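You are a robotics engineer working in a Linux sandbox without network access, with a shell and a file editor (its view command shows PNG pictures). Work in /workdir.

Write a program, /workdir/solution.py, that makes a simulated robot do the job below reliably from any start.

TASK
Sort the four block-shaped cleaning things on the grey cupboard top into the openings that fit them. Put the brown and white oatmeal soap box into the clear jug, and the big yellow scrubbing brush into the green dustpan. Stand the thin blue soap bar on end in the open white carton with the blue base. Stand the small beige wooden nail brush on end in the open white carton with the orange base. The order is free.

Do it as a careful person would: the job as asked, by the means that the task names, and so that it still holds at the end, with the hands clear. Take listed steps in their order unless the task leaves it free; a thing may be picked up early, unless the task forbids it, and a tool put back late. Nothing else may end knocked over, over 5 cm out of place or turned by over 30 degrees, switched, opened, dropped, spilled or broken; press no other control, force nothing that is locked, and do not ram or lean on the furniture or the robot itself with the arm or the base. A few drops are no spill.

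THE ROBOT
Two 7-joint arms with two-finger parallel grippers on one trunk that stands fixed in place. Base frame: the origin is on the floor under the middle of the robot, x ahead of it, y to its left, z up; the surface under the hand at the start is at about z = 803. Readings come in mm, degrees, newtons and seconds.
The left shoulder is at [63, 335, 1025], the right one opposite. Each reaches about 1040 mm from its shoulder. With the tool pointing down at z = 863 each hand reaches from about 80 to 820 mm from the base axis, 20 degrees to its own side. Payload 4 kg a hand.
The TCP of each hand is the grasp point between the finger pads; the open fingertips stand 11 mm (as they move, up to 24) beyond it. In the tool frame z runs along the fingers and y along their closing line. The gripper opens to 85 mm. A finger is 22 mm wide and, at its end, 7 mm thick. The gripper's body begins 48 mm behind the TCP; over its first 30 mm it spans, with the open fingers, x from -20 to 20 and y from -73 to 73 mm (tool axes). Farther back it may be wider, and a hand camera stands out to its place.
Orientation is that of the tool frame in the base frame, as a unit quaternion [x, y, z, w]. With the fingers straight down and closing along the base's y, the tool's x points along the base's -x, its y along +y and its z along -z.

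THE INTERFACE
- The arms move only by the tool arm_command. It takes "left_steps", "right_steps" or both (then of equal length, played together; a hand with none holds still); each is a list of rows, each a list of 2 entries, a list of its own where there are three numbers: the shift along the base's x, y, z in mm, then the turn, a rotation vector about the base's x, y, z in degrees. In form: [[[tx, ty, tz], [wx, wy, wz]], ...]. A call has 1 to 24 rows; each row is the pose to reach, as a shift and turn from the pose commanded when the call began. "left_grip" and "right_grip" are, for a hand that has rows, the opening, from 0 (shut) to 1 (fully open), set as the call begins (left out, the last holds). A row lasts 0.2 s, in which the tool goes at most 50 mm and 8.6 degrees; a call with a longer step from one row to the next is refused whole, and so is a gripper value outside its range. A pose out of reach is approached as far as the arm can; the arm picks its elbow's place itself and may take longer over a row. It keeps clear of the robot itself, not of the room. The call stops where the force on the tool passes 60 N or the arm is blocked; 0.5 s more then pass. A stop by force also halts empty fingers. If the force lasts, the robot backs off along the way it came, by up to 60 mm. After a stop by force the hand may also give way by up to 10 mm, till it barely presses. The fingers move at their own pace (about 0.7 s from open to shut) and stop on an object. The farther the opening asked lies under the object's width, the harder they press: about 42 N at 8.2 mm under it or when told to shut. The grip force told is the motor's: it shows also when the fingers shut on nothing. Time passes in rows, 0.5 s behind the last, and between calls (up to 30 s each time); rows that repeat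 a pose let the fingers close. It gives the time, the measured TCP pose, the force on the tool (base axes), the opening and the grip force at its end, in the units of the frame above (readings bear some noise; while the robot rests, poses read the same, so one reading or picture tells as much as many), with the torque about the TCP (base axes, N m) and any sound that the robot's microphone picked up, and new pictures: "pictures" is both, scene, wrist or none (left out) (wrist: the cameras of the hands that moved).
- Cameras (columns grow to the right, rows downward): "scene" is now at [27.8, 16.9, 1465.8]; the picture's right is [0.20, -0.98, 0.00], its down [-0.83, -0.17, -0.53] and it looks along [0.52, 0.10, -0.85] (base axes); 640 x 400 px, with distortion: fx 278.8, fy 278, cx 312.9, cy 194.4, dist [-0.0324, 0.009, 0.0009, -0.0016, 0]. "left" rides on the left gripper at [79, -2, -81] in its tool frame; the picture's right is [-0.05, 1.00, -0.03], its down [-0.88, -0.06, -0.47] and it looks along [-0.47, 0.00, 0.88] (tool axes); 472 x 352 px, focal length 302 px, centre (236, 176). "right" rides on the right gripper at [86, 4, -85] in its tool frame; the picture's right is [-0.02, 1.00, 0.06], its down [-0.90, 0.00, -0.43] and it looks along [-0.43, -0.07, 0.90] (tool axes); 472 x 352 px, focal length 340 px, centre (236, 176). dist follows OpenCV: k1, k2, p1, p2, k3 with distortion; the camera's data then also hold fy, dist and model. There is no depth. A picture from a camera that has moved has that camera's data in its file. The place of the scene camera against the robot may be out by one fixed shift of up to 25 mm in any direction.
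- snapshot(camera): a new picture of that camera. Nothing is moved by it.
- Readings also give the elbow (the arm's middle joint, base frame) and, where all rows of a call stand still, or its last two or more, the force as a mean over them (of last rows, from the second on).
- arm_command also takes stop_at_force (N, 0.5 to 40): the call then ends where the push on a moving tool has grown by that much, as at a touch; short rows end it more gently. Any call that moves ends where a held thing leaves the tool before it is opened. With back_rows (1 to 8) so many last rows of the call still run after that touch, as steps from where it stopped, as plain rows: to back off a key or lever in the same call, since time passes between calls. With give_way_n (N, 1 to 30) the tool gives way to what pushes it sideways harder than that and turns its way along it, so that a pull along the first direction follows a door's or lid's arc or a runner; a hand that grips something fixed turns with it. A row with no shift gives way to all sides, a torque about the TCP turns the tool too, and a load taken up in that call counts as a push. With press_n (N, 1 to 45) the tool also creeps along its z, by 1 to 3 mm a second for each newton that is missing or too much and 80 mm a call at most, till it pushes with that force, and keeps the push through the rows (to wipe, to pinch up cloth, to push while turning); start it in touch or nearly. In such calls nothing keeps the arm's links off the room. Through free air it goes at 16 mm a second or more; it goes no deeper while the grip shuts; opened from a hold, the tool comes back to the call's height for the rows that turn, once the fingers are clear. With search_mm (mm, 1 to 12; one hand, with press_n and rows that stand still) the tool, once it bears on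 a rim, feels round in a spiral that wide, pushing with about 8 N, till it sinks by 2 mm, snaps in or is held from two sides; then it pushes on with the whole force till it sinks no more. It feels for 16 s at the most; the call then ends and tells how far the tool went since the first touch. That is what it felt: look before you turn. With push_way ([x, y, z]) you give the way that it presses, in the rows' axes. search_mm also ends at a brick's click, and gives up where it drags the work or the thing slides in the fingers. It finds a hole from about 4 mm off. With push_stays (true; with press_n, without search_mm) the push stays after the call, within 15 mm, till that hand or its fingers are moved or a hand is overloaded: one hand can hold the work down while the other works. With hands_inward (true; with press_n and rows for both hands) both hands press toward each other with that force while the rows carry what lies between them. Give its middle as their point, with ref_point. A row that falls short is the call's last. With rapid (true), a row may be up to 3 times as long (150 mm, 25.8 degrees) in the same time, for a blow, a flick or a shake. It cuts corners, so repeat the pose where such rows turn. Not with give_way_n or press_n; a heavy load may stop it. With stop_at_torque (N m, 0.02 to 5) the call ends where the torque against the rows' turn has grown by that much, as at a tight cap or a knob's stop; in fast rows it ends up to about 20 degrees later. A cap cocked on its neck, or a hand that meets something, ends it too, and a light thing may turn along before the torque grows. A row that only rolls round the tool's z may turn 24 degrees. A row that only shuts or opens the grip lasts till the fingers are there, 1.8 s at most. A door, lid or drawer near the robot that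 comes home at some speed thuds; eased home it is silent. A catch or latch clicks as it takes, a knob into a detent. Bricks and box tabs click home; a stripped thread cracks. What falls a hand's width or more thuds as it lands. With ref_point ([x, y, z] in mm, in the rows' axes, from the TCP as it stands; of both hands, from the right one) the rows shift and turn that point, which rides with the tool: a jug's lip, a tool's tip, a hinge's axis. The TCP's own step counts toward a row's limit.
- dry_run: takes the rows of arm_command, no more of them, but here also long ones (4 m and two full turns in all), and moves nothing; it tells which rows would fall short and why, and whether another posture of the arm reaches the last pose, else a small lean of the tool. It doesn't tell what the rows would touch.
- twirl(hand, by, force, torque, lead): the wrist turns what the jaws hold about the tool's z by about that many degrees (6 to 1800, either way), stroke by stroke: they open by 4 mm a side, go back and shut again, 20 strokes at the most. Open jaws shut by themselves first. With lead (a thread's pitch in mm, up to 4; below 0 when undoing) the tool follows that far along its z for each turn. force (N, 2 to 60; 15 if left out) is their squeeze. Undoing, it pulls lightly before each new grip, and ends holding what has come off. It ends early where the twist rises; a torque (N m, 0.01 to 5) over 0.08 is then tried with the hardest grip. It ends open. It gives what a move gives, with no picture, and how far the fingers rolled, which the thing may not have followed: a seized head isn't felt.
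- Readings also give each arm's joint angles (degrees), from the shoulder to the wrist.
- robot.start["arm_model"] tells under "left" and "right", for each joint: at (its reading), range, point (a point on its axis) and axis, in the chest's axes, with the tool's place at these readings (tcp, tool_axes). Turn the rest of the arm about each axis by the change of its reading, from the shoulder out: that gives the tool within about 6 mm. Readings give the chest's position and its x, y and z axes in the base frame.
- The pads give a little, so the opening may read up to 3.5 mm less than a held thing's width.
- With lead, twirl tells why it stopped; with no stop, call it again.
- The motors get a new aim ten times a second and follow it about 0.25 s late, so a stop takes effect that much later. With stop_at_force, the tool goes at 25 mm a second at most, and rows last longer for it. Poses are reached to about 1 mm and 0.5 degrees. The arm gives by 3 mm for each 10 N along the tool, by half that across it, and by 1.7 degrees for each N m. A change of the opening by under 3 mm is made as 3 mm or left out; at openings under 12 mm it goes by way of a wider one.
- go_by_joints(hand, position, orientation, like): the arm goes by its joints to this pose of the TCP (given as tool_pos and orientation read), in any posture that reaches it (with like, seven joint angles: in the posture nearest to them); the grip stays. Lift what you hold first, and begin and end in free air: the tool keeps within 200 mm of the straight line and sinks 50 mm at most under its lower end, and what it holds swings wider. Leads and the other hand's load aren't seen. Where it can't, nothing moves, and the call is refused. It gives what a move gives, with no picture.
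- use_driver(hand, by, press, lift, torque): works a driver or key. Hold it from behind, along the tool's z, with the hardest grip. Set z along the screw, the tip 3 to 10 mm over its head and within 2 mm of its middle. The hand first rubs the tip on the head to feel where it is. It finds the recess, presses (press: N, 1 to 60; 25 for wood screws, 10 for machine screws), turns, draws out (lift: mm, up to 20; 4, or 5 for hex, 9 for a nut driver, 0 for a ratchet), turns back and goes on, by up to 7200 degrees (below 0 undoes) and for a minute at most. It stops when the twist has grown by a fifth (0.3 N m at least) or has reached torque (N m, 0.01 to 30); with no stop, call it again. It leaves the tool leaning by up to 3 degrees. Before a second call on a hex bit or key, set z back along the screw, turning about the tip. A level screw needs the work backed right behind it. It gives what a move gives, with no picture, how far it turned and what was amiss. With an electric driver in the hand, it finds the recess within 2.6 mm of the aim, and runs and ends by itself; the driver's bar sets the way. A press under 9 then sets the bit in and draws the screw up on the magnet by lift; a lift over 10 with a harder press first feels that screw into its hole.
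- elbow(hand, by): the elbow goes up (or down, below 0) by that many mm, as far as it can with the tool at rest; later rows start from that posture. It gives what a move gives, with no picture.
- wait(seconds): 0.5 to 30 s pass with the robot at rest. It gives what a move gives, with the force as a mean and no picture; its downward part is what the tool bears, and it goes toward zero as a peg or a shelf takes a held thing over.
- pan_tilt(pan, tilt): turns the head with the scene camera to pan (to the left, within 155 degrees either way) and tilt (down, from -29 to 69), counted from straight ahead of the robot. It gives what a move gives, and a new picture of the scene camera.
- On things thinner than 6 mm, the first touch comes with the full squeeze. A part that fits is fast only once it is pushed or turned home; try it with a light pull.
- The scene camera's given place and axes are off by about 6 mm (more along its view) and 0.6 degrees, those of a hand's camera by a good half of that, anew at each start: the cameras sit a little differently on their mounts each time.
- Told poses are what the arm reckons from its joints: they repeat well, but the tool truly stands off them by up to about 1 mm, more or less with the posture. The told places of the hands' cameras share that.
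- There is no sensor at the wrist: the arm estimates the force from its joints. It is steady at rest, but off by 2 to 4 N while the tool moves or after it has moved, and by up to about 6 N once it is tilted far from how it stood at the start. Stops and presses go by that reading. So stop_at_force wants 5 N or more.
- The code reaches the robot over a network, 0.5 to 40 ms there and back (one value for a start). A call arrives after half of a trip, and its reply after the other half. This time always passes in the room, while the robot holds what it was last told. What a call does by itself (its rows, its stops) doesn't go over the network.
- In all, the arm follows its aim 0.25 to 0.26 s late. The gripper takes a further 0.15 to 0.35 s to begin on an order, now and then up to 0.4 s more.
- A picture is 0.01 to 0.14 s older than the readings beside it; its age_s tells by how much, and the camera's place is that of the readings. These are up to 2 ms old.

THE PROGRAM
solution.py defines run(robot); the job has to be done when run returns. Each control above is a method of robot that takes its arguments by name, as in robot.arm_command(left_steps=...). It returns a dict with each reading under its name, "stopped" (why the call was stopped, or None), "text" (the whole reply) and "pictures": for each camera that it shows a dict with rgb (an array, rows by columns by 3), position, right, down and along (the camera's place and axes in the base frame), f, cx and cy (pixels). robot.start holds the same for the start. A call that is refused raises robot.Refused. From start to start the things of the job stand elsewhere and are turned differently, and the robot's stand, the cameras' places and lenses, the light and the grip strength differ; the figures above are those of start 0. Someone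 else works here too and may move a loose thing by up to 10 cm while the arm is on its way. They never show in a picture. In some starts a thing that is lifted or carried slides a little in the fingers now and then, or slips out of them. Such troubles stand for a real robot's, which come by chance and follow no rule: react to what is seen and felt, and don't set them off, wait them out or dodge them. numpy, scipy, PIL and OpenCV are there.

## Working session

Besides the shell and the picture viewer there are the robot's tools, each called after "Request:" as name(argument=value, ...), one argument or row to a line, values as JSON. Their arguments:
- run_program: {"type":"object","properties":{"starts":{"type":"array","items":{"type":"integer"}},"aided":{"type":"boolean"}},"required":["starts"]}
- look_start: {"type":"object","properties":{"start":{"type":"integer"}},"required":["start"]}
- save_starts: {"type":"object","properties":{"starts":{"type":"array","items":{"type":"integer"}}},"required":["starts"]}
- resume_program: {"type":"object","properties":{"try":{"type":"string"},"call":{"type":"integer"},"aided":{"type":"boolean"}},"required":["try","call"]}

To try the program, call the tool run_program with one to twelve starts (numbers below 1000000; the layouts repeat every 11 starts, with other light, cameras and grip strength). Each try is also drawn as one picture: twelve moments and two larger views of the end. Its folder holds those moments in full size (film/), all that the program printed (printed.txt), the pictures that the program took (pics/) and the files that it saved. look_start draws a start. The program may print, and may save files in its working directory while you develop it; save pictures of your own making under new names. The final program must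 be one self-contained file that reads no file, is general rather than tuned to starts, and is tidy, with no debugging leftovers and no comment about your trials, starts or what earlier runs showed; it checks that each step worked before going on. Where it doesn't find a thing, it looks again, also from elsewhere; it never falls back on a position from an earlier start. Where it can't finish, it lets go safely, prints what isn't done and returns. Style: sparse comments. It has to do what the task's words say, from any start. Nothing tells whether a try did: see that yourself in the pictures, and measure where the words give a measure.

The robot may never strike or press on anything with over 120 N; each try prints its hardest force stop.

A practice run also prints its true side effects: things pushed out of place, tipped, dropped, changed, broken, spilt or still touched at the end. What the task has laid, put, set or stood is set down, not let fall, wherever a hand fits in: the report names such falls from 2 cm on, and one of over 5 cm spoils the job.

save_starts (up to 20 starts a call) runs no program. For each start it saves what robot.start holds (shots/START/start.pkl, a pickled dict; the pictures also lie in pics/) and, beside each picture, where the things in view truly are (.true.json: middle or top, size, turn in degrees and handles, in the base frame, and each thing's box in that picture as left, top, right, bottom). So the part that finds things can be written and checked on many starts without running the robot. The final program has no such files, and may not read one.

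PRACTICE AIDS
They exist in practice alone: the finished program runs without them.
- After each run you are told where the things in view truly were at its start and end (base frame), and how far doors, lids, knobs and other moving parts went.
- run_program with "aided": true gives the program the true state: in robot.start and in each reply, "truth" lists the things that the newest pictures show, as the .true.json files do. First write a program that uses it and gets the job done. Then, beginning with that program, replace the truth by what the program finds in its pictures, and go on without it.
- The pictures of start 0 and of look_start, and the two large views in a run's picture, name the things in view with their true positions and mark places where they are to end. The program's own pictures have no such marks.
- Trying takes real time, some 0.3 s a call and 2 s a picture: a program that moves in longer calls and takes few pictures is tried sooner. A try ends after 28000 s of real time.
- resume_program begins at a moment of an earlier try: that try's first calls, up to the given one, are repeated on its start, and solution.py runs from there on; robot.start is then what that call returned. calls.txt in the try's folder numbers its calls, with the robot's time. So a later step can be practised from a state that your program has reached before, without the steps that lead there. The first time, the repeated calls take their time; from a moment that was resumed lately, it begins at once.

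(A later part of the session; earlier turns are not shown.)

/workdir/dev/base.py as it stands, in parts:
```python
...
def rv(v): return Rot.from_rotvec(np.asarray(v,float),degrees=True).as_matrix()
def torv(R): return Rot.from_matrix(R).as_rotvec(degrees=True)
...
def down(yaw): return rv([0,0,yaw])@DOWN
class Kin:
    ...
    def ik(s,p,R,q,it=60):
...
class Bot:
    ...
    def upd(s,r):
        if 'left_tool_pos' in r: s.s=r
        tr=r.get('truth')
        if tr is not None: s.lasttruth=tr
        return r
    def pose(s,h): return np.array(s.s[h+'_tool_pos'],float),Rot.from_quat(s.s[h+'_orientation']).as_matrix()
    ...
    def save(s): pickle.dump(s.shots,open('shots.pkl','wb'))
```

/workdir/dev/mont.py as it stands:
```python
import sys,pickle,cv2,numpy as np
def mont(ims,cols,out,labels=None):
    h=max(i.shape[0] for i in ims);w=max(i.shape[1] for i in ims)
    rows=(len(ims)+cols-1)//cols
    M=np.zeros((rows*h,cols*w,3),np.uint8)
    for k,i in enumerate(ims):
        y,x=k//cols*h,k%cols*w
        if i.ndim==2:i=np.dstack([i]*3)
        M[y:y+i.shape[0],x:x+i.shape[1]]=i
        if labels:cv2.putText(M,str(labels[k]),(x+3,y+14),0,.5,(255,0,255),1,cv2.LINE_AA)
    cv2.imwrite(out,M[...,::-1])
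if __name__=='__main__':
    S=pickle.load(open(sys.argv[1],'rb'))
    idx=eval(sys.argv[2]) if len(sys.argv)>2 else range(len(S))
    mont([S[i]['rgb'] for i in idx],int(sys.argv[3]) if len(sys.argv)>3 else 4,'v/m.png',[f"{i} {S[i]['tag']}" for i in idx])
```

View /workdir/v/m.png

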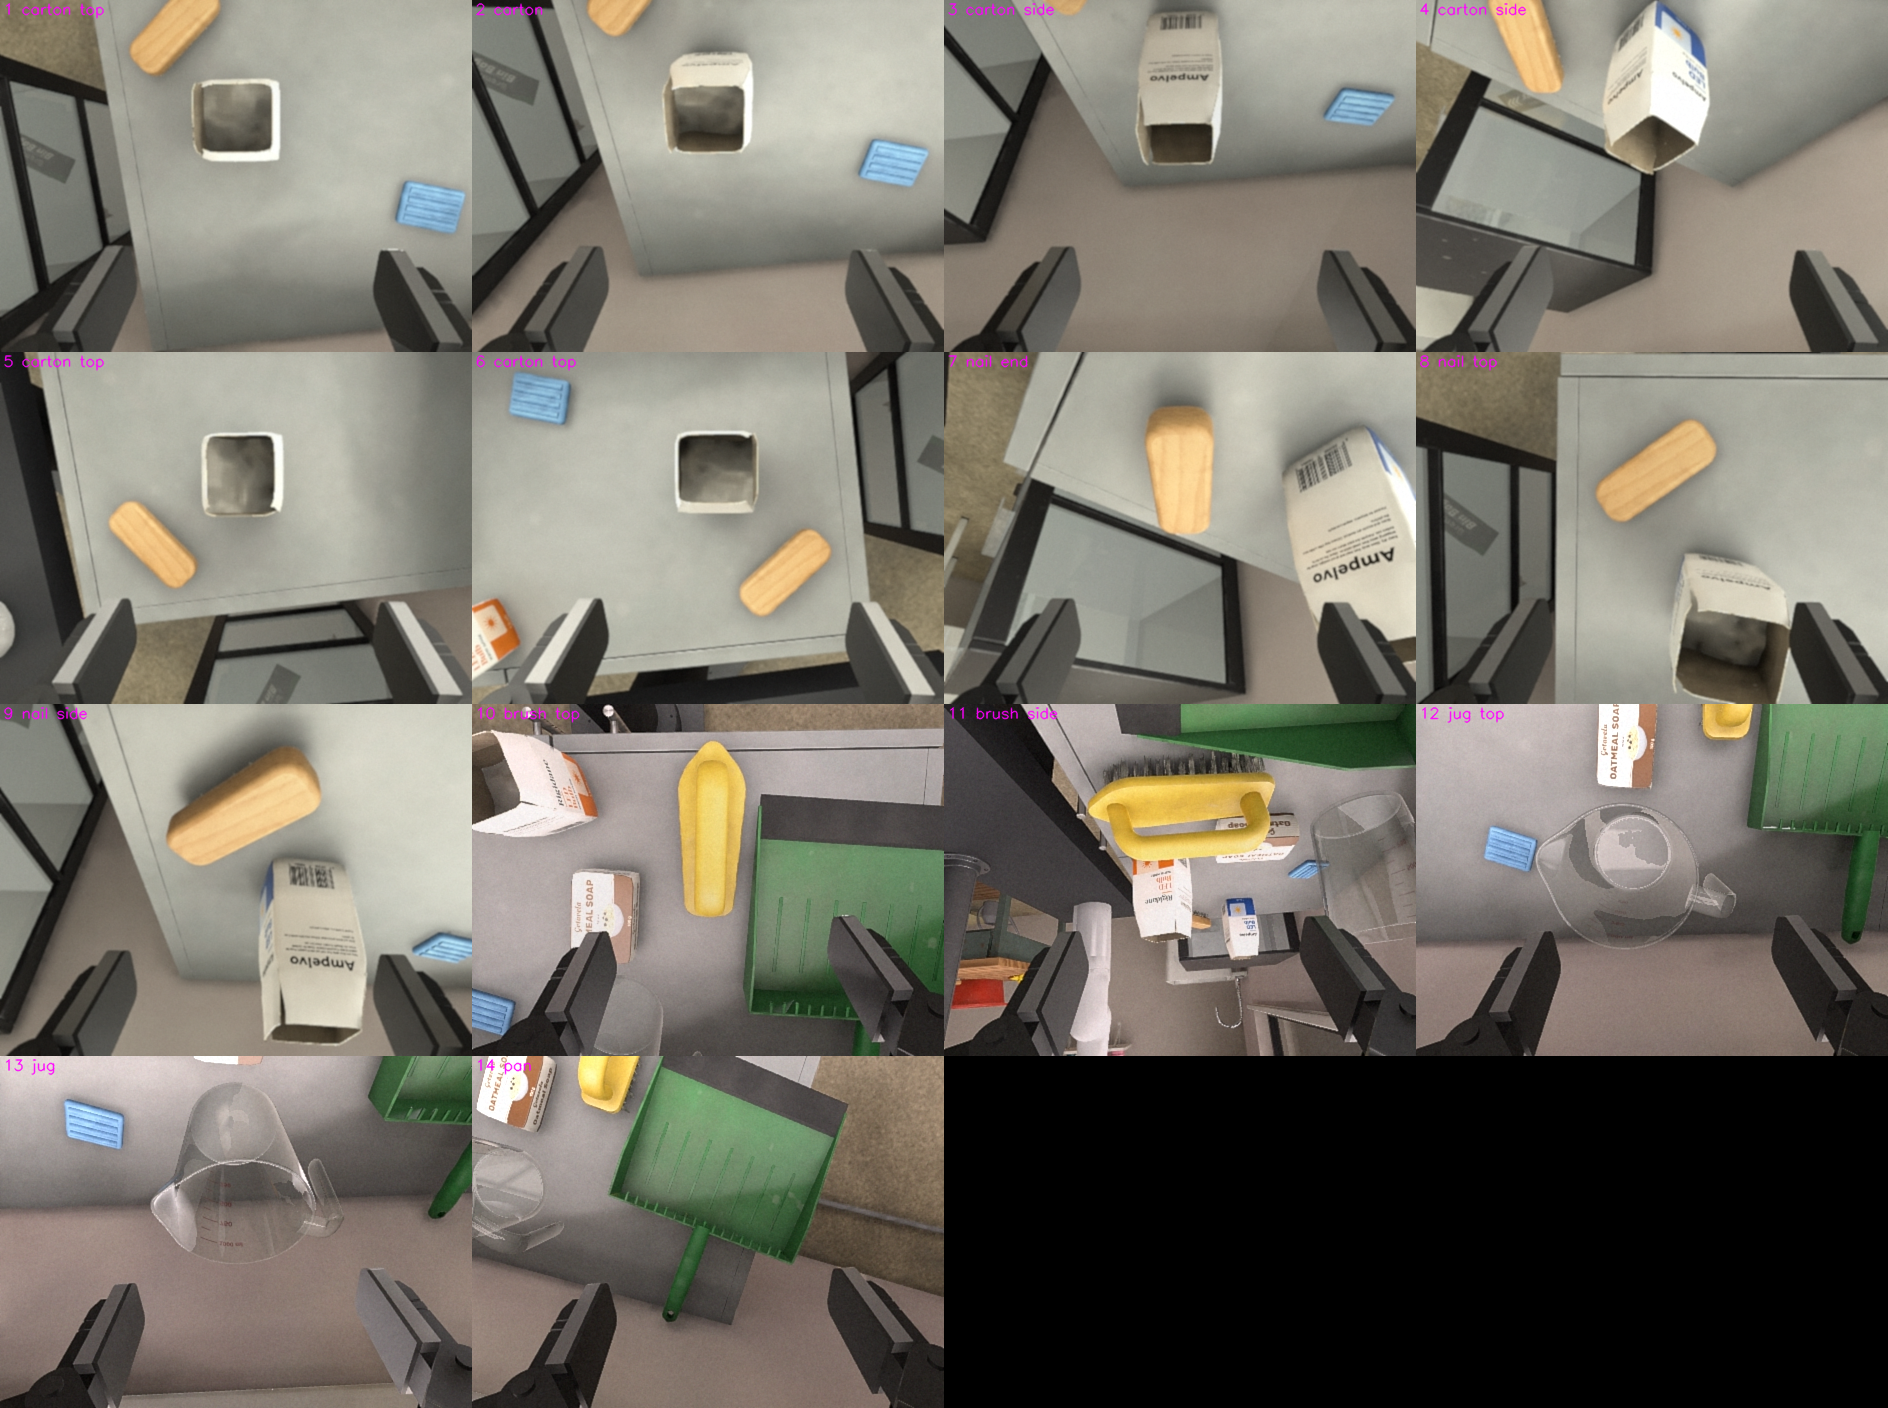

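```bash
cd /workdir; cat >> dev/base.py <<'E'
def proj(c,P):
    P=np.asarray(P,float);d=P-c['position']
    z=d@c['along'];x=d@c['right']/z;y=d@c['down']/z
    if c.get('dist') is not None:
        k1,k2,p1,p2,k3=c['dist'];r=x*x+y*y;g=1+r*(k1+r*(k2+r*k3))
        x,y=x*g+2*p1*x*y+p2*(r+2*x*x),y*g+p1*(r+2*y*y)+2*p2*x*y
    return np.stack([c['cx']+c['f']*x,c['cy']+c.get('fy',c['f'])*y],-1)
def rect(c,o,u,v,a,b,res=.25,grid=10):
    A,B=np.meshgrid(np.arange(-a,a,res),np.arange(-b,b,res))
    uv=(proj(c,np.array(o)+A[...,None]*u+B[...,None]*v)-.5).astype('f4')
    im=cv2.remap(c['rgb'],uv[...,0],uv[...,1],cv2.INTER_CUBIC)
    if grid:
        for x in np.arange(-(a//grid)*grid,a,grid):
            for y in np.arange(-(b//grid)*grid,b,grid):
                cv2.circle(im,(int((x+a)/res),int((y+b)/res)),2 if x==0 and y==0 else 1,(255,0,0) if x%(5*grid) or y%(5*grid) else (0,255,255),-1)
    return im
E
cat > t4.py <<'E'
import sys;sys.path.insert(0,'dev')
from base import *;from mont import mont
S=pickle.load(open('runs/003_start0/shots.pkl','rb'))
R=rv([0,0,-10]);u,v=R[:,0],-R[:,1];c=np.array([437,-209,921.])
ims=[rect(S[i],c,u,v,45,45,.2) for i in (1,2,3,4,5,6)]
ims+=[rect(S[3],c-u*31-[0,0,60],v,np.array([0,0,-1]),70,70,.31),rect(S[4],c-v*31-[0,0,60],u,np.array([0,0,-1]),70,70,.31)]
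mont(ims,4,'v/m.png')
E
python t4.py
```

```text
(no output)
```

View /workdir/v/m.png

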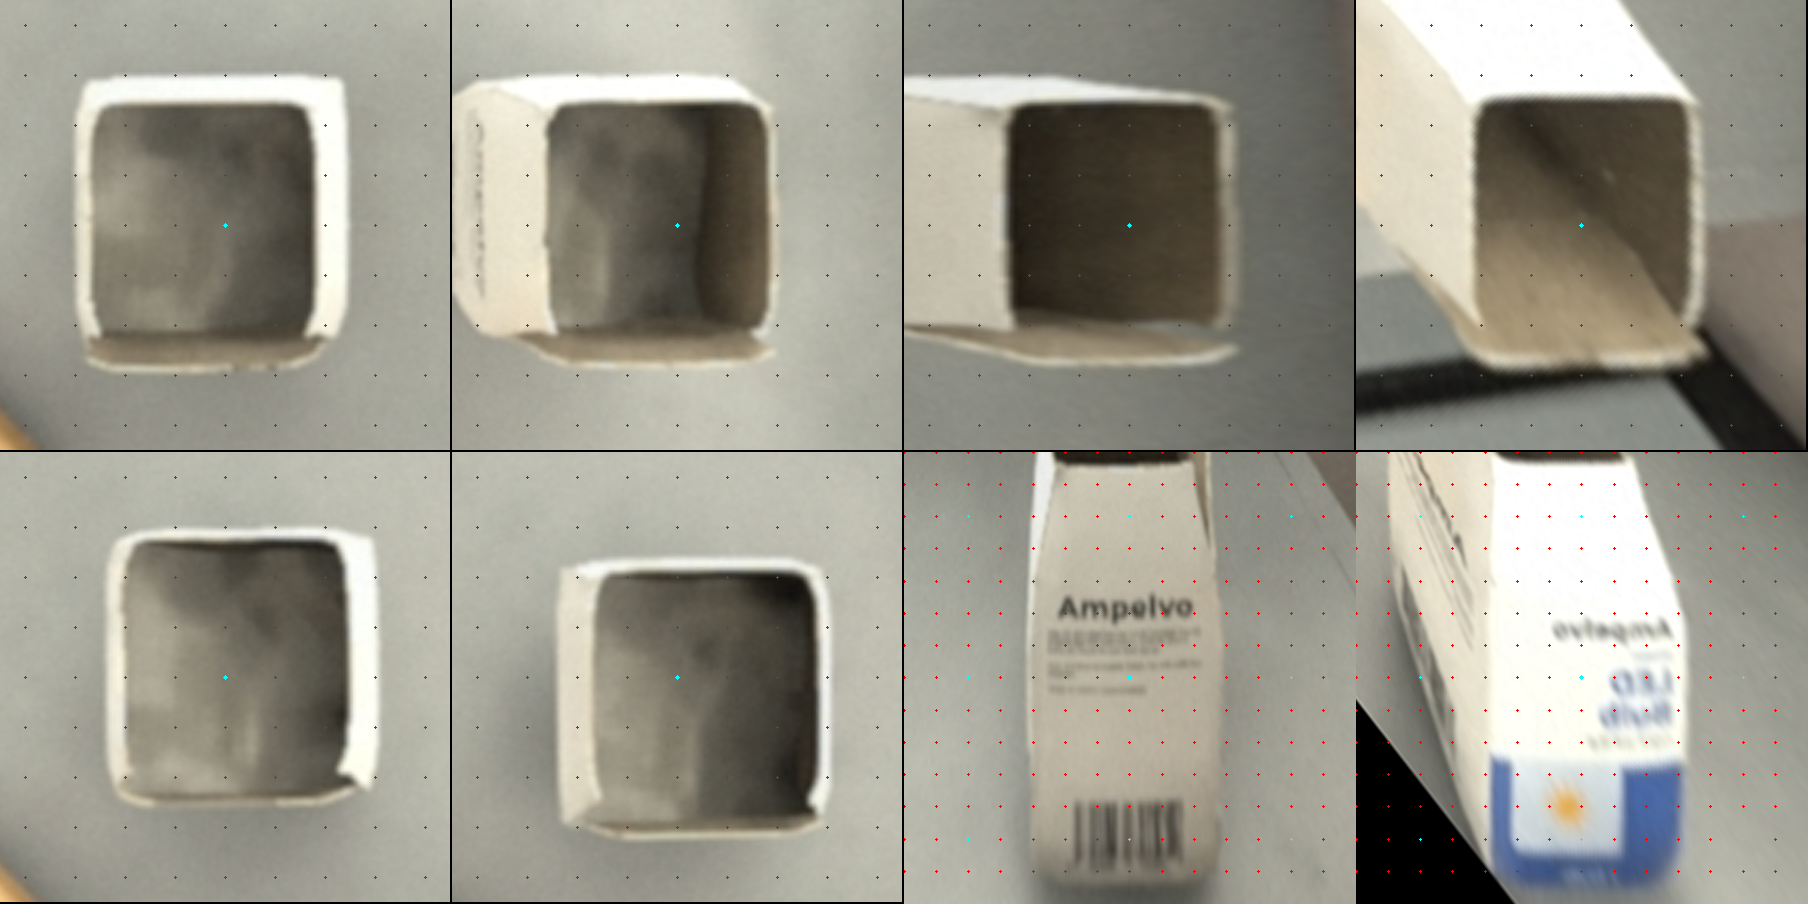

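```bash
cd /workdir; cat >> dev/base.py <<'E'
def tip(w): return 11+np.sqrt(57.1**2-(w/2-5.5)**2)-43.5
def frame(z,x):
    z=np.array(z,float);z/=np.linalg.norm(z);x=np.array(x,float);x=x-z*(x@z);x/=np.linalg.norm(x)
    return np.array([x,np.cross(z,x),z]).T
class Bot2(Bot):
    def __init__(s,robot):
        super().__init__(robot)
        st=robot.start if 'arm_model' in robot.start else pickle.load(open('/workdir/shots/0/start.pkl','rb'))
        s.kin={h:Kin(st,h) for h in ('left','right')}
        s.cmd={h:s.pose(h) for h in s.kin}
    def path(s,h,p,R,step=40,ang=8):
        p0,R0=s.cmd[h];p=np.array(p,float)
        ax=np.cross(R0[:,2],R[:,2]);sw=ax/max(1e-9,np.linalg.norm(ax))*np.degrees(np.arctan2(np.linalg.norm(ax),R0[:,2]@R[:,2]))
        tw=torv((rv(sw)@R0).T@R)[2]
        best=None
        for t in (tw,tw-360*np.sign(tw)):
            n=max(1,int(np.ceil(max(np.linalg.norm(p-p0)/step,np.hypot(np.linalg.norm(sw),t)/ang))))
            P=[(p0+(p-p0)*u,rv(sw*u)@R0@rv([0,0,t*u])) for u in np.arange(1,n+1)/n]
            q=np.array(s.s[h+'_joint angles']);k=s.kin[h];k.rng[6]=[-720,720]
            for pp,RR in P[::-3][::-1]: q,e1,e2=k.ik(pp,RR,q,8)
            if best is None or abs(q[6])<best[0]-10: best=(abs(q[6]),P)
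            if best[0]<175:break
        return best[1]
    def play(s,paths,grip={},**kw):
        n=max(len(P) for P in paths.values())
        for i in range(0,n,24):
            a={}
            for h,P in paths.items():
                P=(P+[P[-1]]*n)[:n][i:i+24];p0,R0=s.cmd[h]
                a[h+'_steps']=[[(p-p0).tolist(),torv(R@R0.T).tolist()] for p,R in P];s.cmd[h]=P[-1]
                if grip.get(h) is not None:a[h+'_grip']=grip[h]/85
            r=s.upd(s.r.arm_command(**a,**kw))
            for h in paths:
                p,R=s.pose(h);e=np.linalg.norm(p-s.cmd[h][0]),np.linalg.norm(torv(R@s.cmd[h][1].T))
                if e[0]>3 or e[1]>2 or r['stopped']:
                    print('short',h,np.round(s.cmd[h][0]),p,np.round(e,1),r[h+'_joint angles'],r['stopped']);s.cmd[h]=(p,R)
            if r['stopped']:break
        return r
    def move(s,h,p=None,R=None,grip=None,step=40,ang=8,hold=0,**kw):
        P=s.path(h,s.cmd[h][0] if p is None else p,s.cmd[h][1] if R is None else R,step,ang)
        return s.play({h:P+[P[-1]]*hold},{h:grip},**kw)
    def grip(s,h,w):
        r=s.move(h,grip=w);s.say(h,f'grip {w}');return r
    def say(s,h,t):
        r=s.s;print(r['t'],t,h,'w',r[h+'_grip_width'],'ff',r[h+'_finger_force'],'F',r[h+'_contact_force'],'p',r[h+'_tool_pos'],'q',np.round(r[h+'_joint angles']).astype(int).tolist(),[ (k,v) for k,v in r.items() if 'sound' in k or 'hear' in k])
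    def snap(s,c,tag=''):
        s.upd(s.r.wait(seconds=.5));return super().snap(c,tag)
E
cat > dev/e2.py <<'E'
def run(robot):
    b=Bot2(robot)
    T=robot.start['truth'];g=lambda n,T=T:[t for t in T if t['name']==n][0]
    z0=803.3
    b.upd(robot.pan_tilt(pan=0,tilt=50))
    H=np.array([400,0,1060.]);q=np.sqrt(.5)
    RA=frame([0,-q,-q],[0,q,-q]);RB=frame([0,q,-q],[1,0,0])
    b.move('right',[350,-330,1150],down(-90))
    # gripper views
    b.move('left',H-RA[:,2]*130-RA[:,0]*50,RA)
    b.move('right',H,RB)
    for w in (85,34,9):
        b.grip('right',w);b.snap('left',f'grip {w}')
    b.snap('scene')
    b.move('right',H,RB@rv([0,0,-90]));b.snap('left','side');b.snap('scene')
    b.move('right',[400,-330,1150],down(-140),grip=85)
    for name,cont,cyaw,off,depth in (('blue soap bar',[437,-211,921],35,12,12),('nail brush',[319.5,68,921],16+90,8,18),('soap box',[564,105,948],0,8,20)):
        t=g(name);L,W,Th=t['size'];yaw=t['yaw']
        if name=='blue soap bar':yaw=-111
        if name=='nail brush':yaw=-55
        if name=='soap box':yaw=172
        x=rv([0,0,yaw])[:,0];R=frame([0,0,-1],x)
        zt=z0+{'blue soap bar':1.5,'nail brush':12,'soap box':8}[name]
        p=np.array(t['centre'])+x*off;p[2]=zt+tip(W)
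        if name=='soap box':
            p-=x*14;off-=14
        b.move('left',[p[0],p[1],1060],R,grip=min(85,W+16));b.snap('left','above')
        b.move('left',p+[0,0,25]);b.move('left',p,step=5,stop_at_force=10)
        b.grip('left',W-6);b.snap('left','held')
        b.move('left',[p[0],p[1],1060],step=25);b.say('left','lifted')
        ci=R.T@(np.array(t['centre'])-p)
        b.move('left',H,RA);pic=b.snap('left','at H');print(g(name,pic['truth']))
        end=H+RA@(ci+[-L/2,0,0])
        pB=end+RB[:,2]*(depth-tip(Th))
        b.move('right',pB-RB[:,2]*110,RB,grip=Th+22);b.snap('right','before')
        b.move('right',pB-RB[:,2]*30);b.move('right',pB,step=5,stop_at_force=10);b.snap('left','between');b.snap('scene')
        b.grip('right',max(0,Th-7));b.say('left','')
        b.grip('left',min(85,W+20));b.say('right','')
        b.move('left',H-RA[:,2]*70,step=20);b.grip('left',85);pic=b.snap('left','given');print(g(name,pic['truth']));b.snap('right','given')
        b.move('right',pB,RB@rv([0,0,-90]));b.snap('left','given side')
        b.move('left',[400,330,1150],down(-140))
        best=min([cyaw+k*(180 if name=='nail brush' else 90) for k in range(-6,6)],key=lambda a:abs(a+(90 if name!='soap box' else 0)))
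        Rd=down(best);c=np.array(cont,float);out=tip(Th)-depth+L
        p=c+[0,0,out+12]
        b.move('right',p+[0,0,15],Rd);b.move('right',p);pic=b.snap('right','over');tt=g(name,pic['truth']);print(tt);b.say('right','over')
        p[:2]+=c[:2]-tt['centre'][:2];b.move('right',p)
        p[2]={'blue soap bar':921-36+tip(Th),'nail brush':923+tip(Th),'soap box':z0+out}[name]
        b.move('right',p,step=5,stop_at_force=6);b.say('right','in');pic=b.snap('right','in');print(g(name,pic['truth']));b.snap('scene')
        b.grip('right',Th+6)
        b.move('right',b.cmd['right'][0]+[0,0,110],step=15);pic=b.snap('right','out');print(pic['truth'])
        b.move('right',[400,-330,1150],down(-140),grip=85)
    b.save()
E
cat dev/base.py dev/e2.py > solution.py
```

```text
(no output)
```

Request:
run_program(
  starts=[11],
  aided=true,
)

```text
start 11: the program crashed; ended at 102 s after 78 calls; force stops 0; side effects: none; picture: runs/004_start11/film.png
truly, at the start (base frame, mm): blue soap bar middle [548.0, -45.0, 808.0], turned -111.0 degrees; light bulb box middle [437.0, -209.0, 862.0], turned -10.0 degrees; nail brush middle [339.0, -255.0, 820.0], turned 125.0 degrees; light bulb box middle [319.0, 70.0, 862.0], turned 16.0 degrees; soap box middle [440.0, 108.0, 820.0], turned 172.0 degrees; measuring jug middle [569.0, 118.0, 876.0], turned 69.0 degrees; scrubbing brush middle [361.0, 220.0, 845.0], turned 175.0 degrees; dustpan middle [509.0, 374.0, 835.0], turned 173.0 degrees
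truly, at the end (base frame, mm): light bulb box middle [437.0, -209.0, 862.0], turned -13.0 degrees; nail brush middle [339.0, -255.0, 820.0], turned 125.0 degrees; light bulb box middle [319.0, 70.0, 862.0], turned 16.0 degrees; soap box middle [440.0, 108.0, 820.0], turned 172.0 degrees; scrubbing brush middle [361.0, 220.0, 845.0], turned 175.0 degrees; dustpan middle [509.0, 374.0, 835.0], turned 173.0 degrees
, 835.0], 'size': [58.0, 43.0, 9.0], 'yaw': 110.0, 'tilt': 90, 'foot_top_z': [806.0, 864.0]}, {'name': 'light bulb box', 'centre': [437.0, -209.0, 862.0], 'size': [62.0, 62.0, 118.0], 'yaw': -13.0, 'tilt': 0, 'foot_top_z': [803.0, 921.0]}, {'name': 'nail brush', 'centre': [339.0, -255.0, 820.0], 'size': [95.0, 36.0, 34.0], 'yaw': 125.0, 'tilt': 0, 'foot_top_z': [803.0, 837.0]}, {'name': 'light bulb box', 'centre': [319.0, 70.0, 862.0], 'size': [62.0, 62.0, 118.0], 'yaw': 16.0, 'tilt': 0, 'foot_top_z': [803.0, 921.0]}, {'name': 'soap box', 'centre': [440.0, 108.0, 820.0], 'size': [92.0, 62.0, 34.0], 'yaw': 172.0, 'tilt': 0, 'foot_top_z': [803.0, 837.0]}, {'name': 'measuring jug', 'centre': [569.0, 118.0, 876.0], 'size': [173.0, 120.0, 145.0], 'yaw': 69.0, 'tilt': 0, 'foot_top_z': [803.0, 948.0], 'handles': [[597.0, 194.0, 883.0]]}, {'name': 'scrubbing brush', 'centre': [361.0, 220.0, 845.0], 'size': [163.0, 63.0, 84.0], 'yaw': 175.0, 'tilt': 0, 'foot_top_z': [803.0, 887.0], 'handles': [[371.0, 219.0, 878.0]]}, {'name': 'dustpan', 'centre': [509.0, 374.0, 835.0], 'size': [343.0, 245.0, 64.0], 'yaw': 173.0, 'tilt': 0, 'foot_top_z': [803.0, 867.0], 'handles': [[627.0, 360.0, 852.0]]}]
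short left [ 344. -262. 1060.] [ 366.6 -269.6 1072.3] [27.3  8.6] [58.7, 59.2, -34.9, 7.2, 27.8, 108.9, -14.2] None
short left [ 344. -262.  864.] [ 365.1 -255.7 1077.2] [214.8   1.5] [55.8, 55.5, -35.1, 15.4, 25.8, 106.0, -17.3] None
short left [ 354. -259.  958.] [ 365.3 -255.4 1077.6] [120.3   0.2] [55.7, 55.3, -35.2, 15.8, 25.8, 105.7, -17.5] None
Traceback (most recent call last):
  File "solution.py", line 165, in run
    b.move('left',p+[0,0,25]);b.move('left',p,step=5,stop_at_force=10)
                              ~~~~~~^^^^^^^^^^^^^^^^^^^^^^^^^^^^^^^^^^
  File "solution.py", line 131, in move
    return s.play({h:P+[P[-1]]*hold},{h:grip},**kw)
           ~~~~~~^^^^^^^^^^^^^^^^^^^^^^^^^^^^^^^^^^
  File "solution.py", line 122, in play
    r=s.upd(s.r.arm_command(**a,**kw))
            ~~~~~~~~~~~~~~~^^^^^^^^^^
Refused: row 1 steps farther than a row can; nothing moved
```

```bash
cd /workdir; cut -c1-220 runs/004_start11/printed.txt | head -20; ls runs/004_start11/pics/*.png | xargs -n1 basename | tr '\n' ' '; cat > dev/pm.py <<'E'
import sys,glob,cv2,os
sys.path.insert(0,'dev')
from mont import mont
fs=sorted(glob.glob(sys.argv[1]+'/pics/*.png'),key=lambda f:(int(os.path.basename(f).split('_')[0]),f))
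idx=eval(sys.argv[2]) if len(sys.argv)>2 else range(len(fs))
sc=float(sys.argv[4]) if len(sys.argv)>4 else 1
ims=[cv2.imread(fs[i])[...,::-1] for i in idx]
ims=[cv2.resize(i,None,fx=sc*472/i.shape[1],fy=sc*472/i.shape[1],interpolation=cv2.INTER_AREA) for i in ims]
mont(ims,int(sys.argv[3]) if len(sys.argv)>3 else 4,'v/m.png',[f'{i} '+os.path.basename(fs[i])[:-4] for i in idx])
E
python dev/pm.py runs/004_start11 "[4,5,6,7,8,9,11,12,13,14,15,16,17,18,19,20,21,22]"
```

```text
16.0 grip 85 right w 85.3 ff 0.1 F [-0.9, -0.7, -2.1] p [400.4, -0.6, 1059.7] q [20, 12, 3, 108, -54, 58, 12] []
18.7 grip 34 right w 34.3 ff 0.1 F [0.2, 0.1, -2.0] p [400.6, -0.1, 1059.7] q [20, 12, 3, 108, -54, 57, 12] []
21.0 grip 9 right w 8.5 ff 0.1 F [0.1, 0.2, -1.9] p [400.6, -0.1, 1059.7] q [20, 12, 3, 108, -54, 57, 12] []
43.5 grip 37.0 left w 43.2 ff 20.1 F [0.0, 0.3, -0.8] p [543.8, -56.7, 827.2] q [24, 58, -35, 62, 31, 68, 54] []
47.0 lifted left w 43.2 ff 18.0 F [0.1, 0.4, -2.4] p [543.8, -55.5, 1060.3] q [30, 51, -36, 31, 28, 103, 63] []
{'name': 'blue soap bar', 'centre': [400.0, -23.0, 1054.0], 'size': [58.0, 43.0, 9.0], 'yaw': 90.0, 'tilt': 40, 'foot_top_z': [1032.0, 1076.0]}
64.1 grip 2.0 right w 9.5 ff 20.7 F [1.3, -3.9, -0.6] p [400.2, -52.4, 1083.3] q [14, 9, 5, 107, -50, 66, 13] []
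64.1  left w 42.8 ff 17.8 F [-3.5, 1.1, 0.2] p [400.5, 0.8, 1060.9] q [1, 13, -20, 108, -49, 54, -82] []
65.2 grip 63.0 left w 63.2 ff 0.1 F [-2.0, -2.2, -1.8] p [400.6, -0.1, 1060.4] q [1, 13, -20, 108, -48, 53, -83] []
65.2  right w 9.2 ff 20.2 F [-0.7, -1.3, -0.5] p [400.0, -50.9, 1084.5] q [14, 8, 5, 107, -50, 66, 13] []
67.8 grip 85 left w 85.3 ff 0.1 F [-1.3, -1.3, -1.9] p [400.3, 49.4, 1109.7] q [-5, 8, -17, 104, -46, 66, -84] []
{'name': 'blue soap bar', 'centre': [400.0, -21.0, 1055.0], 'size': [58.0, 43.0, 9.0], 'yaw': 90.0, 'tilt': 44, 'foot_top_z': [1032.0, 1078.0]}
{'name': 'blue soap bar', 'centre': [437.0, -211.0, 956.0], 'size': [58.0, 43.0, 9.0], 'yaw': -66.0, 'tilt': 90, 'foot_top_z': [927.0, 986.0]}
81.0 over right w 8.8 ff 20.5 F [0.0, 0.3, 0.0] p [437.2, -211.0, 1003.4] q [18, 14, 1, 98, 0, 68, 108] []
86.0 in right w 8.8 ff 20.0 F [-0.2, -0.1, -0.8] p [436.8, -210.4, 909.2] q [18, 21, 0, 108, 0, 51, 108] []
{'name': 'blue soap bar', 'centre': [437.0, -211.0, 863.0], 'size': [58.0, 43.0, 9.0], 'yaw': -65.0, 'tilt': 90, 'foot_top_z': [833.0, 892.0]}
89.2 grip 15.0 right w 15.0 ff 0.1 F [-0.4, 0.2, -0.3] p [436.9, -210.5, 909.9] q [18, 21, 0, 108, 0, 51, 108] []
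[{'name': 'blue soap bar', 'centre': [438.0, -213.0, 835.0], 'size': [58.0, 43.0, 9.0], 'yaw': 110.0, 'tilt': 90, 'foot_top_z': [806.0, 864.0]}, {'name': 'light bulb box', 'centre': [437.0, -209.0, 862.0], 'size': [62.0,
short left [ 344. -262. 1060.] [ 366.6 -269.6 1072.3] [27.3  8.6] [58.7, 59.2, -34.9, 7.2, 27.8, 108.9, -14.2] None
short left [ 344. -262.  864.] [ 365.1 -255.7 1077.2] [214.8   1.5] [55.8, 55.5, -35.1, 15.4, 25.8, 106.0, -17.3] None
000_left.png 000_right.png 000_scene.png 001_scene.png 010_left.png 013_left.png 017_left.png 019_scene.png 022_left.png 024_scene.png 030_left.png 036_left.png 043_left.png 047_right.png 051_left.png 053_scene.png 060_left.png 062_right.png 066_left.png 072_right.png 077_right.png 079_scene.png 083_right.png 089_left.png 
```

View /workdir/v/m.png

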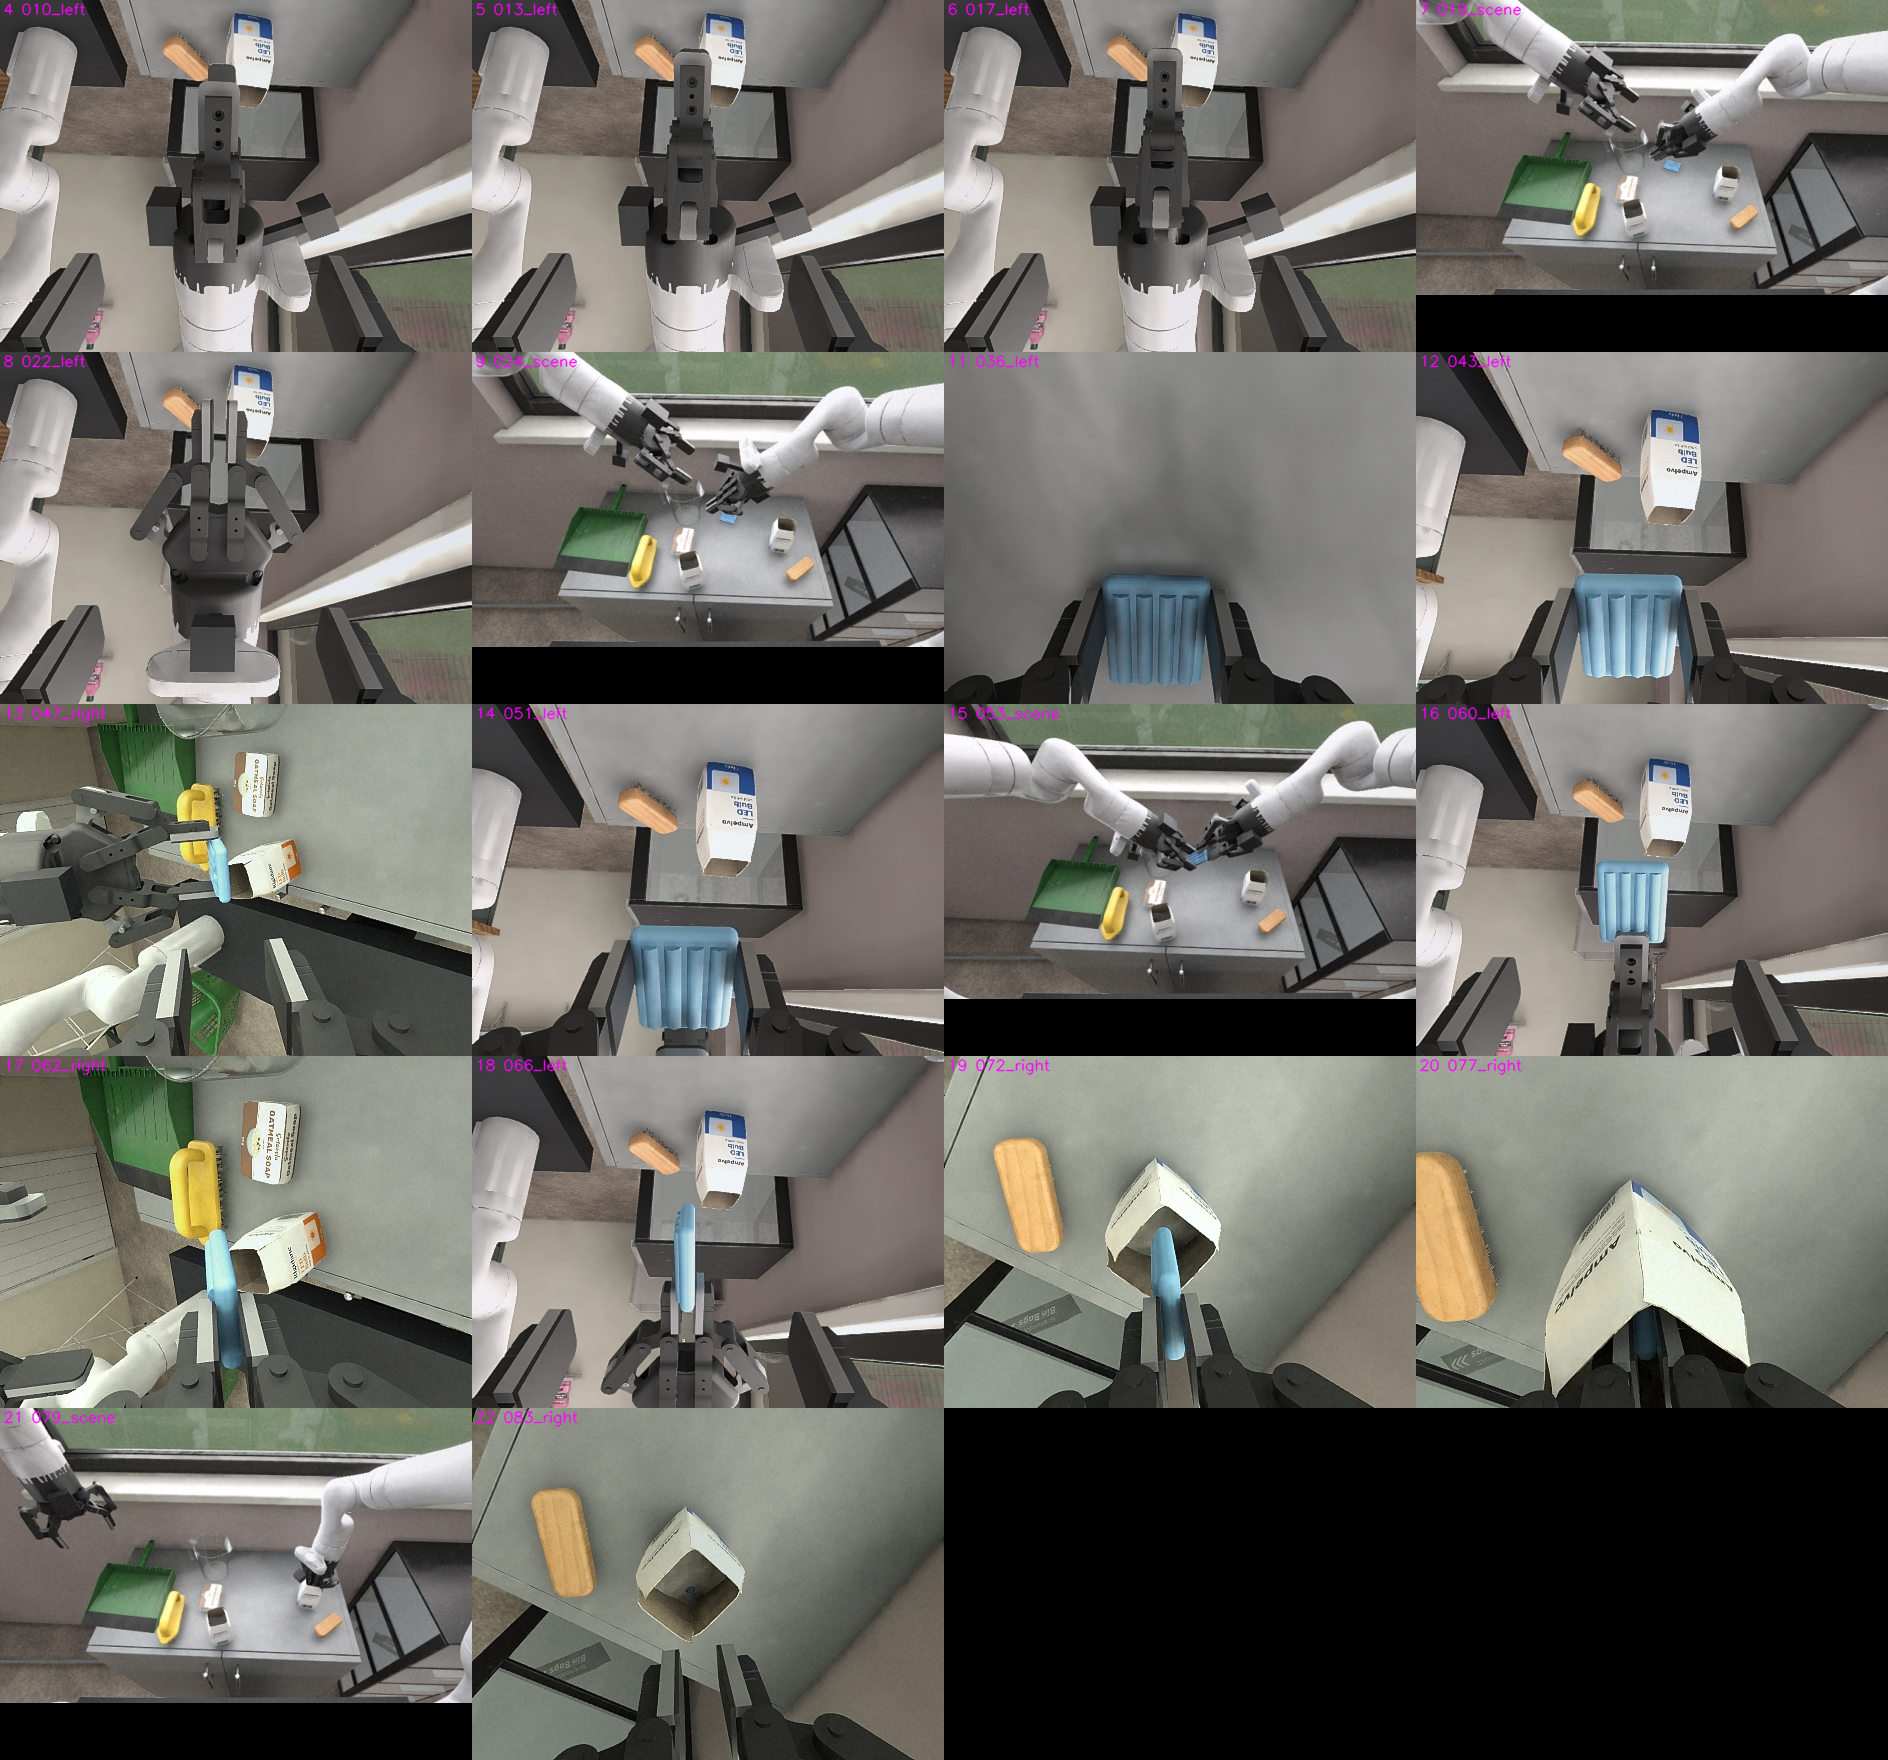

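```bash
cd /workdir; cat >> dev/base.py <<'E'
def load(f):
    import json
    c=json.load(open(f[:-4]+'.json'))
    c={k:np.array(v) if isinstance(v,list) else v for k,v in c.items()}
    c['rgb']=cv2.imread(f)[...,::-1].copy();return c
E
cat > t4.py <<'E'
import sys;sys.path.insert(0,'dev')
from base import *;from mont import mont
H=np.array([400,0,1060.]);q=np.sqrt(.5);RB=frame([0,q,-q],[1,0,0]);R2=RB@rv([0,0,-90])
d='runs/004_start11/pics/'
ims=[rect(load(d+'017_left.png'),H-RB[:,2]*50,RB[:,0],RB[:,2],115,100,.28),rect(load(d+'022_left.png'),H-RB[:,2]*50+R2[:,0]*10,R2[:,1],RB[:,2],115,100,.28)]
mont(ims,2,'v/m.png')
E
python t4.py
```

```text
(no output)
```

View /workdir/v/m.png

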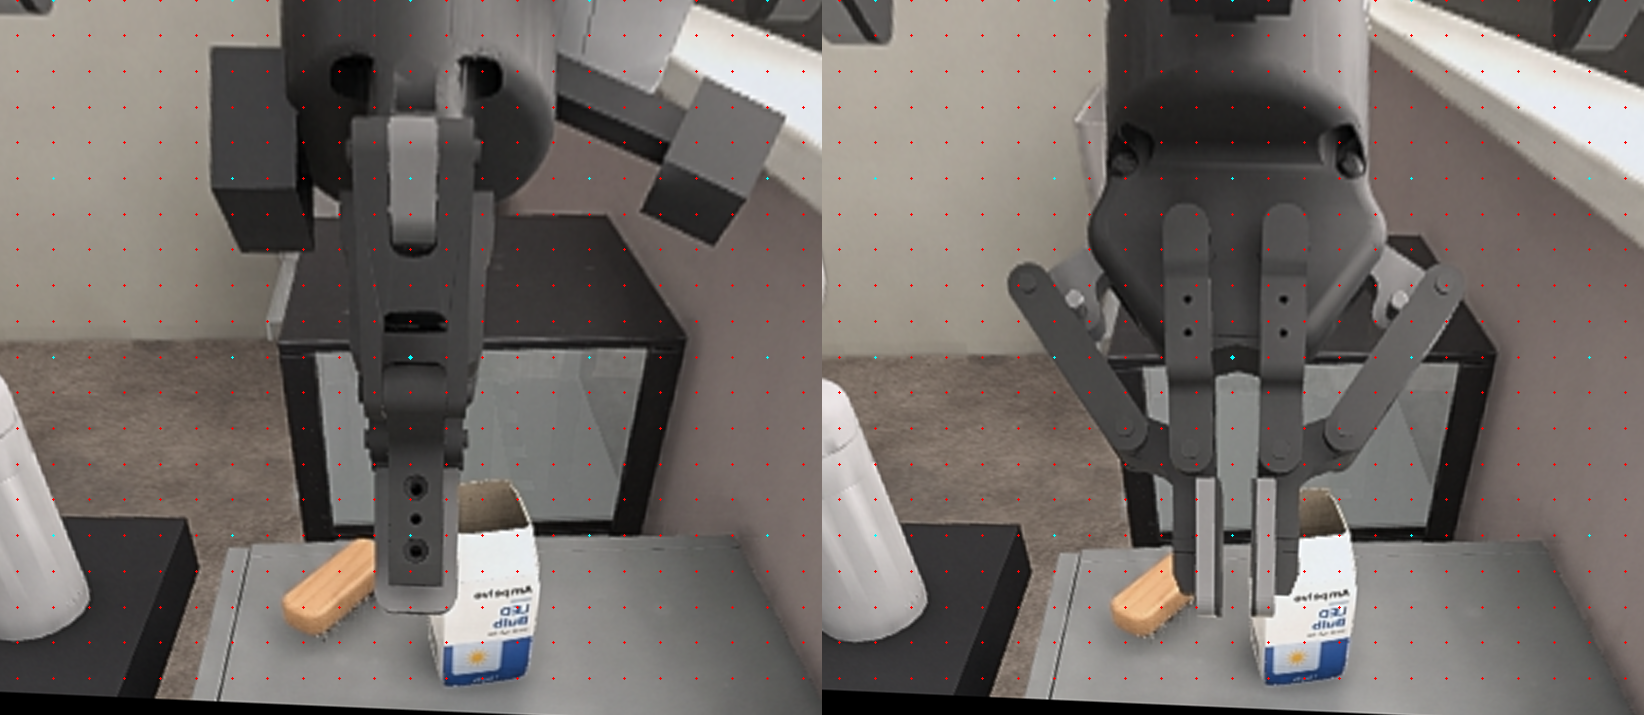

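```bash
cd /workdir; cat > dev/e2.py <<'E'
def run(robot):
    b=Bot2(robot)
    try: go(b,robot)
    finally: b.save()
def go(b,robot):
    T=robot.start['truth'];g=lambda n,T=T:([t for t in T if t['name']==n] or [None])[0]
    z0=803.3
    b.upd(robot.pan_tilt(pan=0,tilt=50))
    H=np.array([400,0,1060.]);q=np.sqrt(.5)
    RA=frame([0,-q,-q],[0,q,-q]);RB=frame([0,q,-q],[1,0,0])
    PR=([300,-560,1180],down(-140));PL=([300,560,1180],down(140))
    b.move('right',*PR);b.move('left',*PL);b.snap('scene','clear')
    t=g('scrubbing brush');x=rv([0,0,t['yaw']])[:,0];R=frame([0,0,-1],x);p=np.array(t['centre']);p[2]=878+2
    b.move('left',[p[0],p[1],1000],R,grip=55);b.move('left',p+[0,0,30]);b.move('left',p,step=5,stop_at_force=10);b.grip('left',0)
    b.move('left',p+[0,0,100],step=20);b.say('left','lifted');pic=b.snap('left','held');print(g('scrubbing brush',pic['truth']))
    p2=np.array([490,377,p[2]+100]);b.move('left',p2,frame([0,0,-1],rv([0,0,173+90])[:,0]));b.snap('left','over')
    b.move('left',p2-[0,0,80],step=20);b.move('left',p2-[0,0,102],step=2,stop_at_force=6);b.say('left','down');pic=b.snap('left','down');print(g('scrubbing brush',pic['truth']))
    b.grip('left',55);b.move('left',p2+[0,0,80]);pic=b.snap('left','done');print(g('scrubbing brush',pic['truth']))
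    for name,cont,cyaw,off,depth in (('nail brush',[319.5,68,921],16+90,8,20),('soap box',[564,105,948],0,8,20)):
        t=g(name);L,W,Th=t['size'];yaw=t['yaw']
        if name=='nail brush':yaw=-55
        if name=='soap box':yaw=172
        x=rv([0,0,yaw])[:,0];R=frame([0,0,-1],x)
        zt=z0+{'blue soap bar':1.5,'nail brush':10,'soap box':8}[name]
        p=np.array(t['centre'])+x*off;p[2]=zt+tip(W)
        if name=='soap box':
            R=R@rv([0,-12,0]);p-=x*12
        b.move('left',[p[0],p[1],1040],R,grip=min(85,W+16));b.snap('left','above')
        b.move('left',p+[0,0,55]);b.move('left',p,step=5,stop_at_force=10)
        b.grip('left',W-9);b.snap('left','held')
        b.move('left',[p[0],p[1],1040],step=25);b.say('left','lifted')
        ci=R.T@(np.array(t['centre'])-p);Ri=R.T@frame([0,0,-1],x)
        b.move('left',H,RA@Ri.T);pic=b.snap('left','at H');print(g(name,pic['truth']))
        end=H+RA@Ri.T@ci+RA@[-L/2,0,0]
        pB=end+RB[:,2]*(depth-tip(Th))
        b.move('right',pB-RB[:,2]*110,RB,grip=Th+22);b.snap('right','before')
        b.move('right',pB-RB[:,2]*30);b.move('right',pB,step=5,stop_at_force=10);b.snap('left','between')
        b.grip('right',max(0,Th-12));b.say('left','')
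        b.grip('left',min(85,W+20));b.say('right','')
        b.move('left',H-RA[:,2]*90,step=20);b.grip('left',85);pic=b.snap('left','given');print(g(name,pic['truth']));b.snap('right','given')
        b.move('right',pB,RB@rv([0,0,-90]));b.snap('left','given side')
        b.move('right',pB,RB@rv([0,0,-165]));b.snap('left','given under')
        b.move('left',*PL)
        best=min([cyaw+k*(180 if name=='nail brush' else 90) for k in range(-6,6)],key=lambda a:abs(a+(90 if name!='soap box' else 0)))
        Rd=down(best);c=np.array(cont,float);out=tip(Th)-depth+L
        p=c+[0,0,out+12]
        b.move('right',p+[0,0,5],Rd);b.move('right',p);pic=b.snap('right','over');tt=g(name,pic['truth']);print(tt);b.say('right','over')
        p[:2]+=c[:2]-tt['centre'][:2];b.move('right',p)
        p[2]={'blue soap bar':921-36+tip(Th),'nail brush':923+tip(Th),'soap box':z0+out}[name]
        b.move('right',p,step=5,stop_at_force=6);b.say('right','in');pic=b.snap('right','in');print(g(name,pic['truth']));b.snap('scene')
        b.grip('right',Th+6)
        b.move('right',b.cmd['right'][0]+[0,0,110],step=15);pic=b.snap('right','out');print(g(name,pic['truth']))
        b.move('right',*PR,grip=85)
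    b.snap('scene')
E
sed -i "s/if r\['stopped'\]:break\n        return r/XX/" dev/base.py; cat dev/base.py dev/e2.py > solution.py
```

```text
(no output)
```

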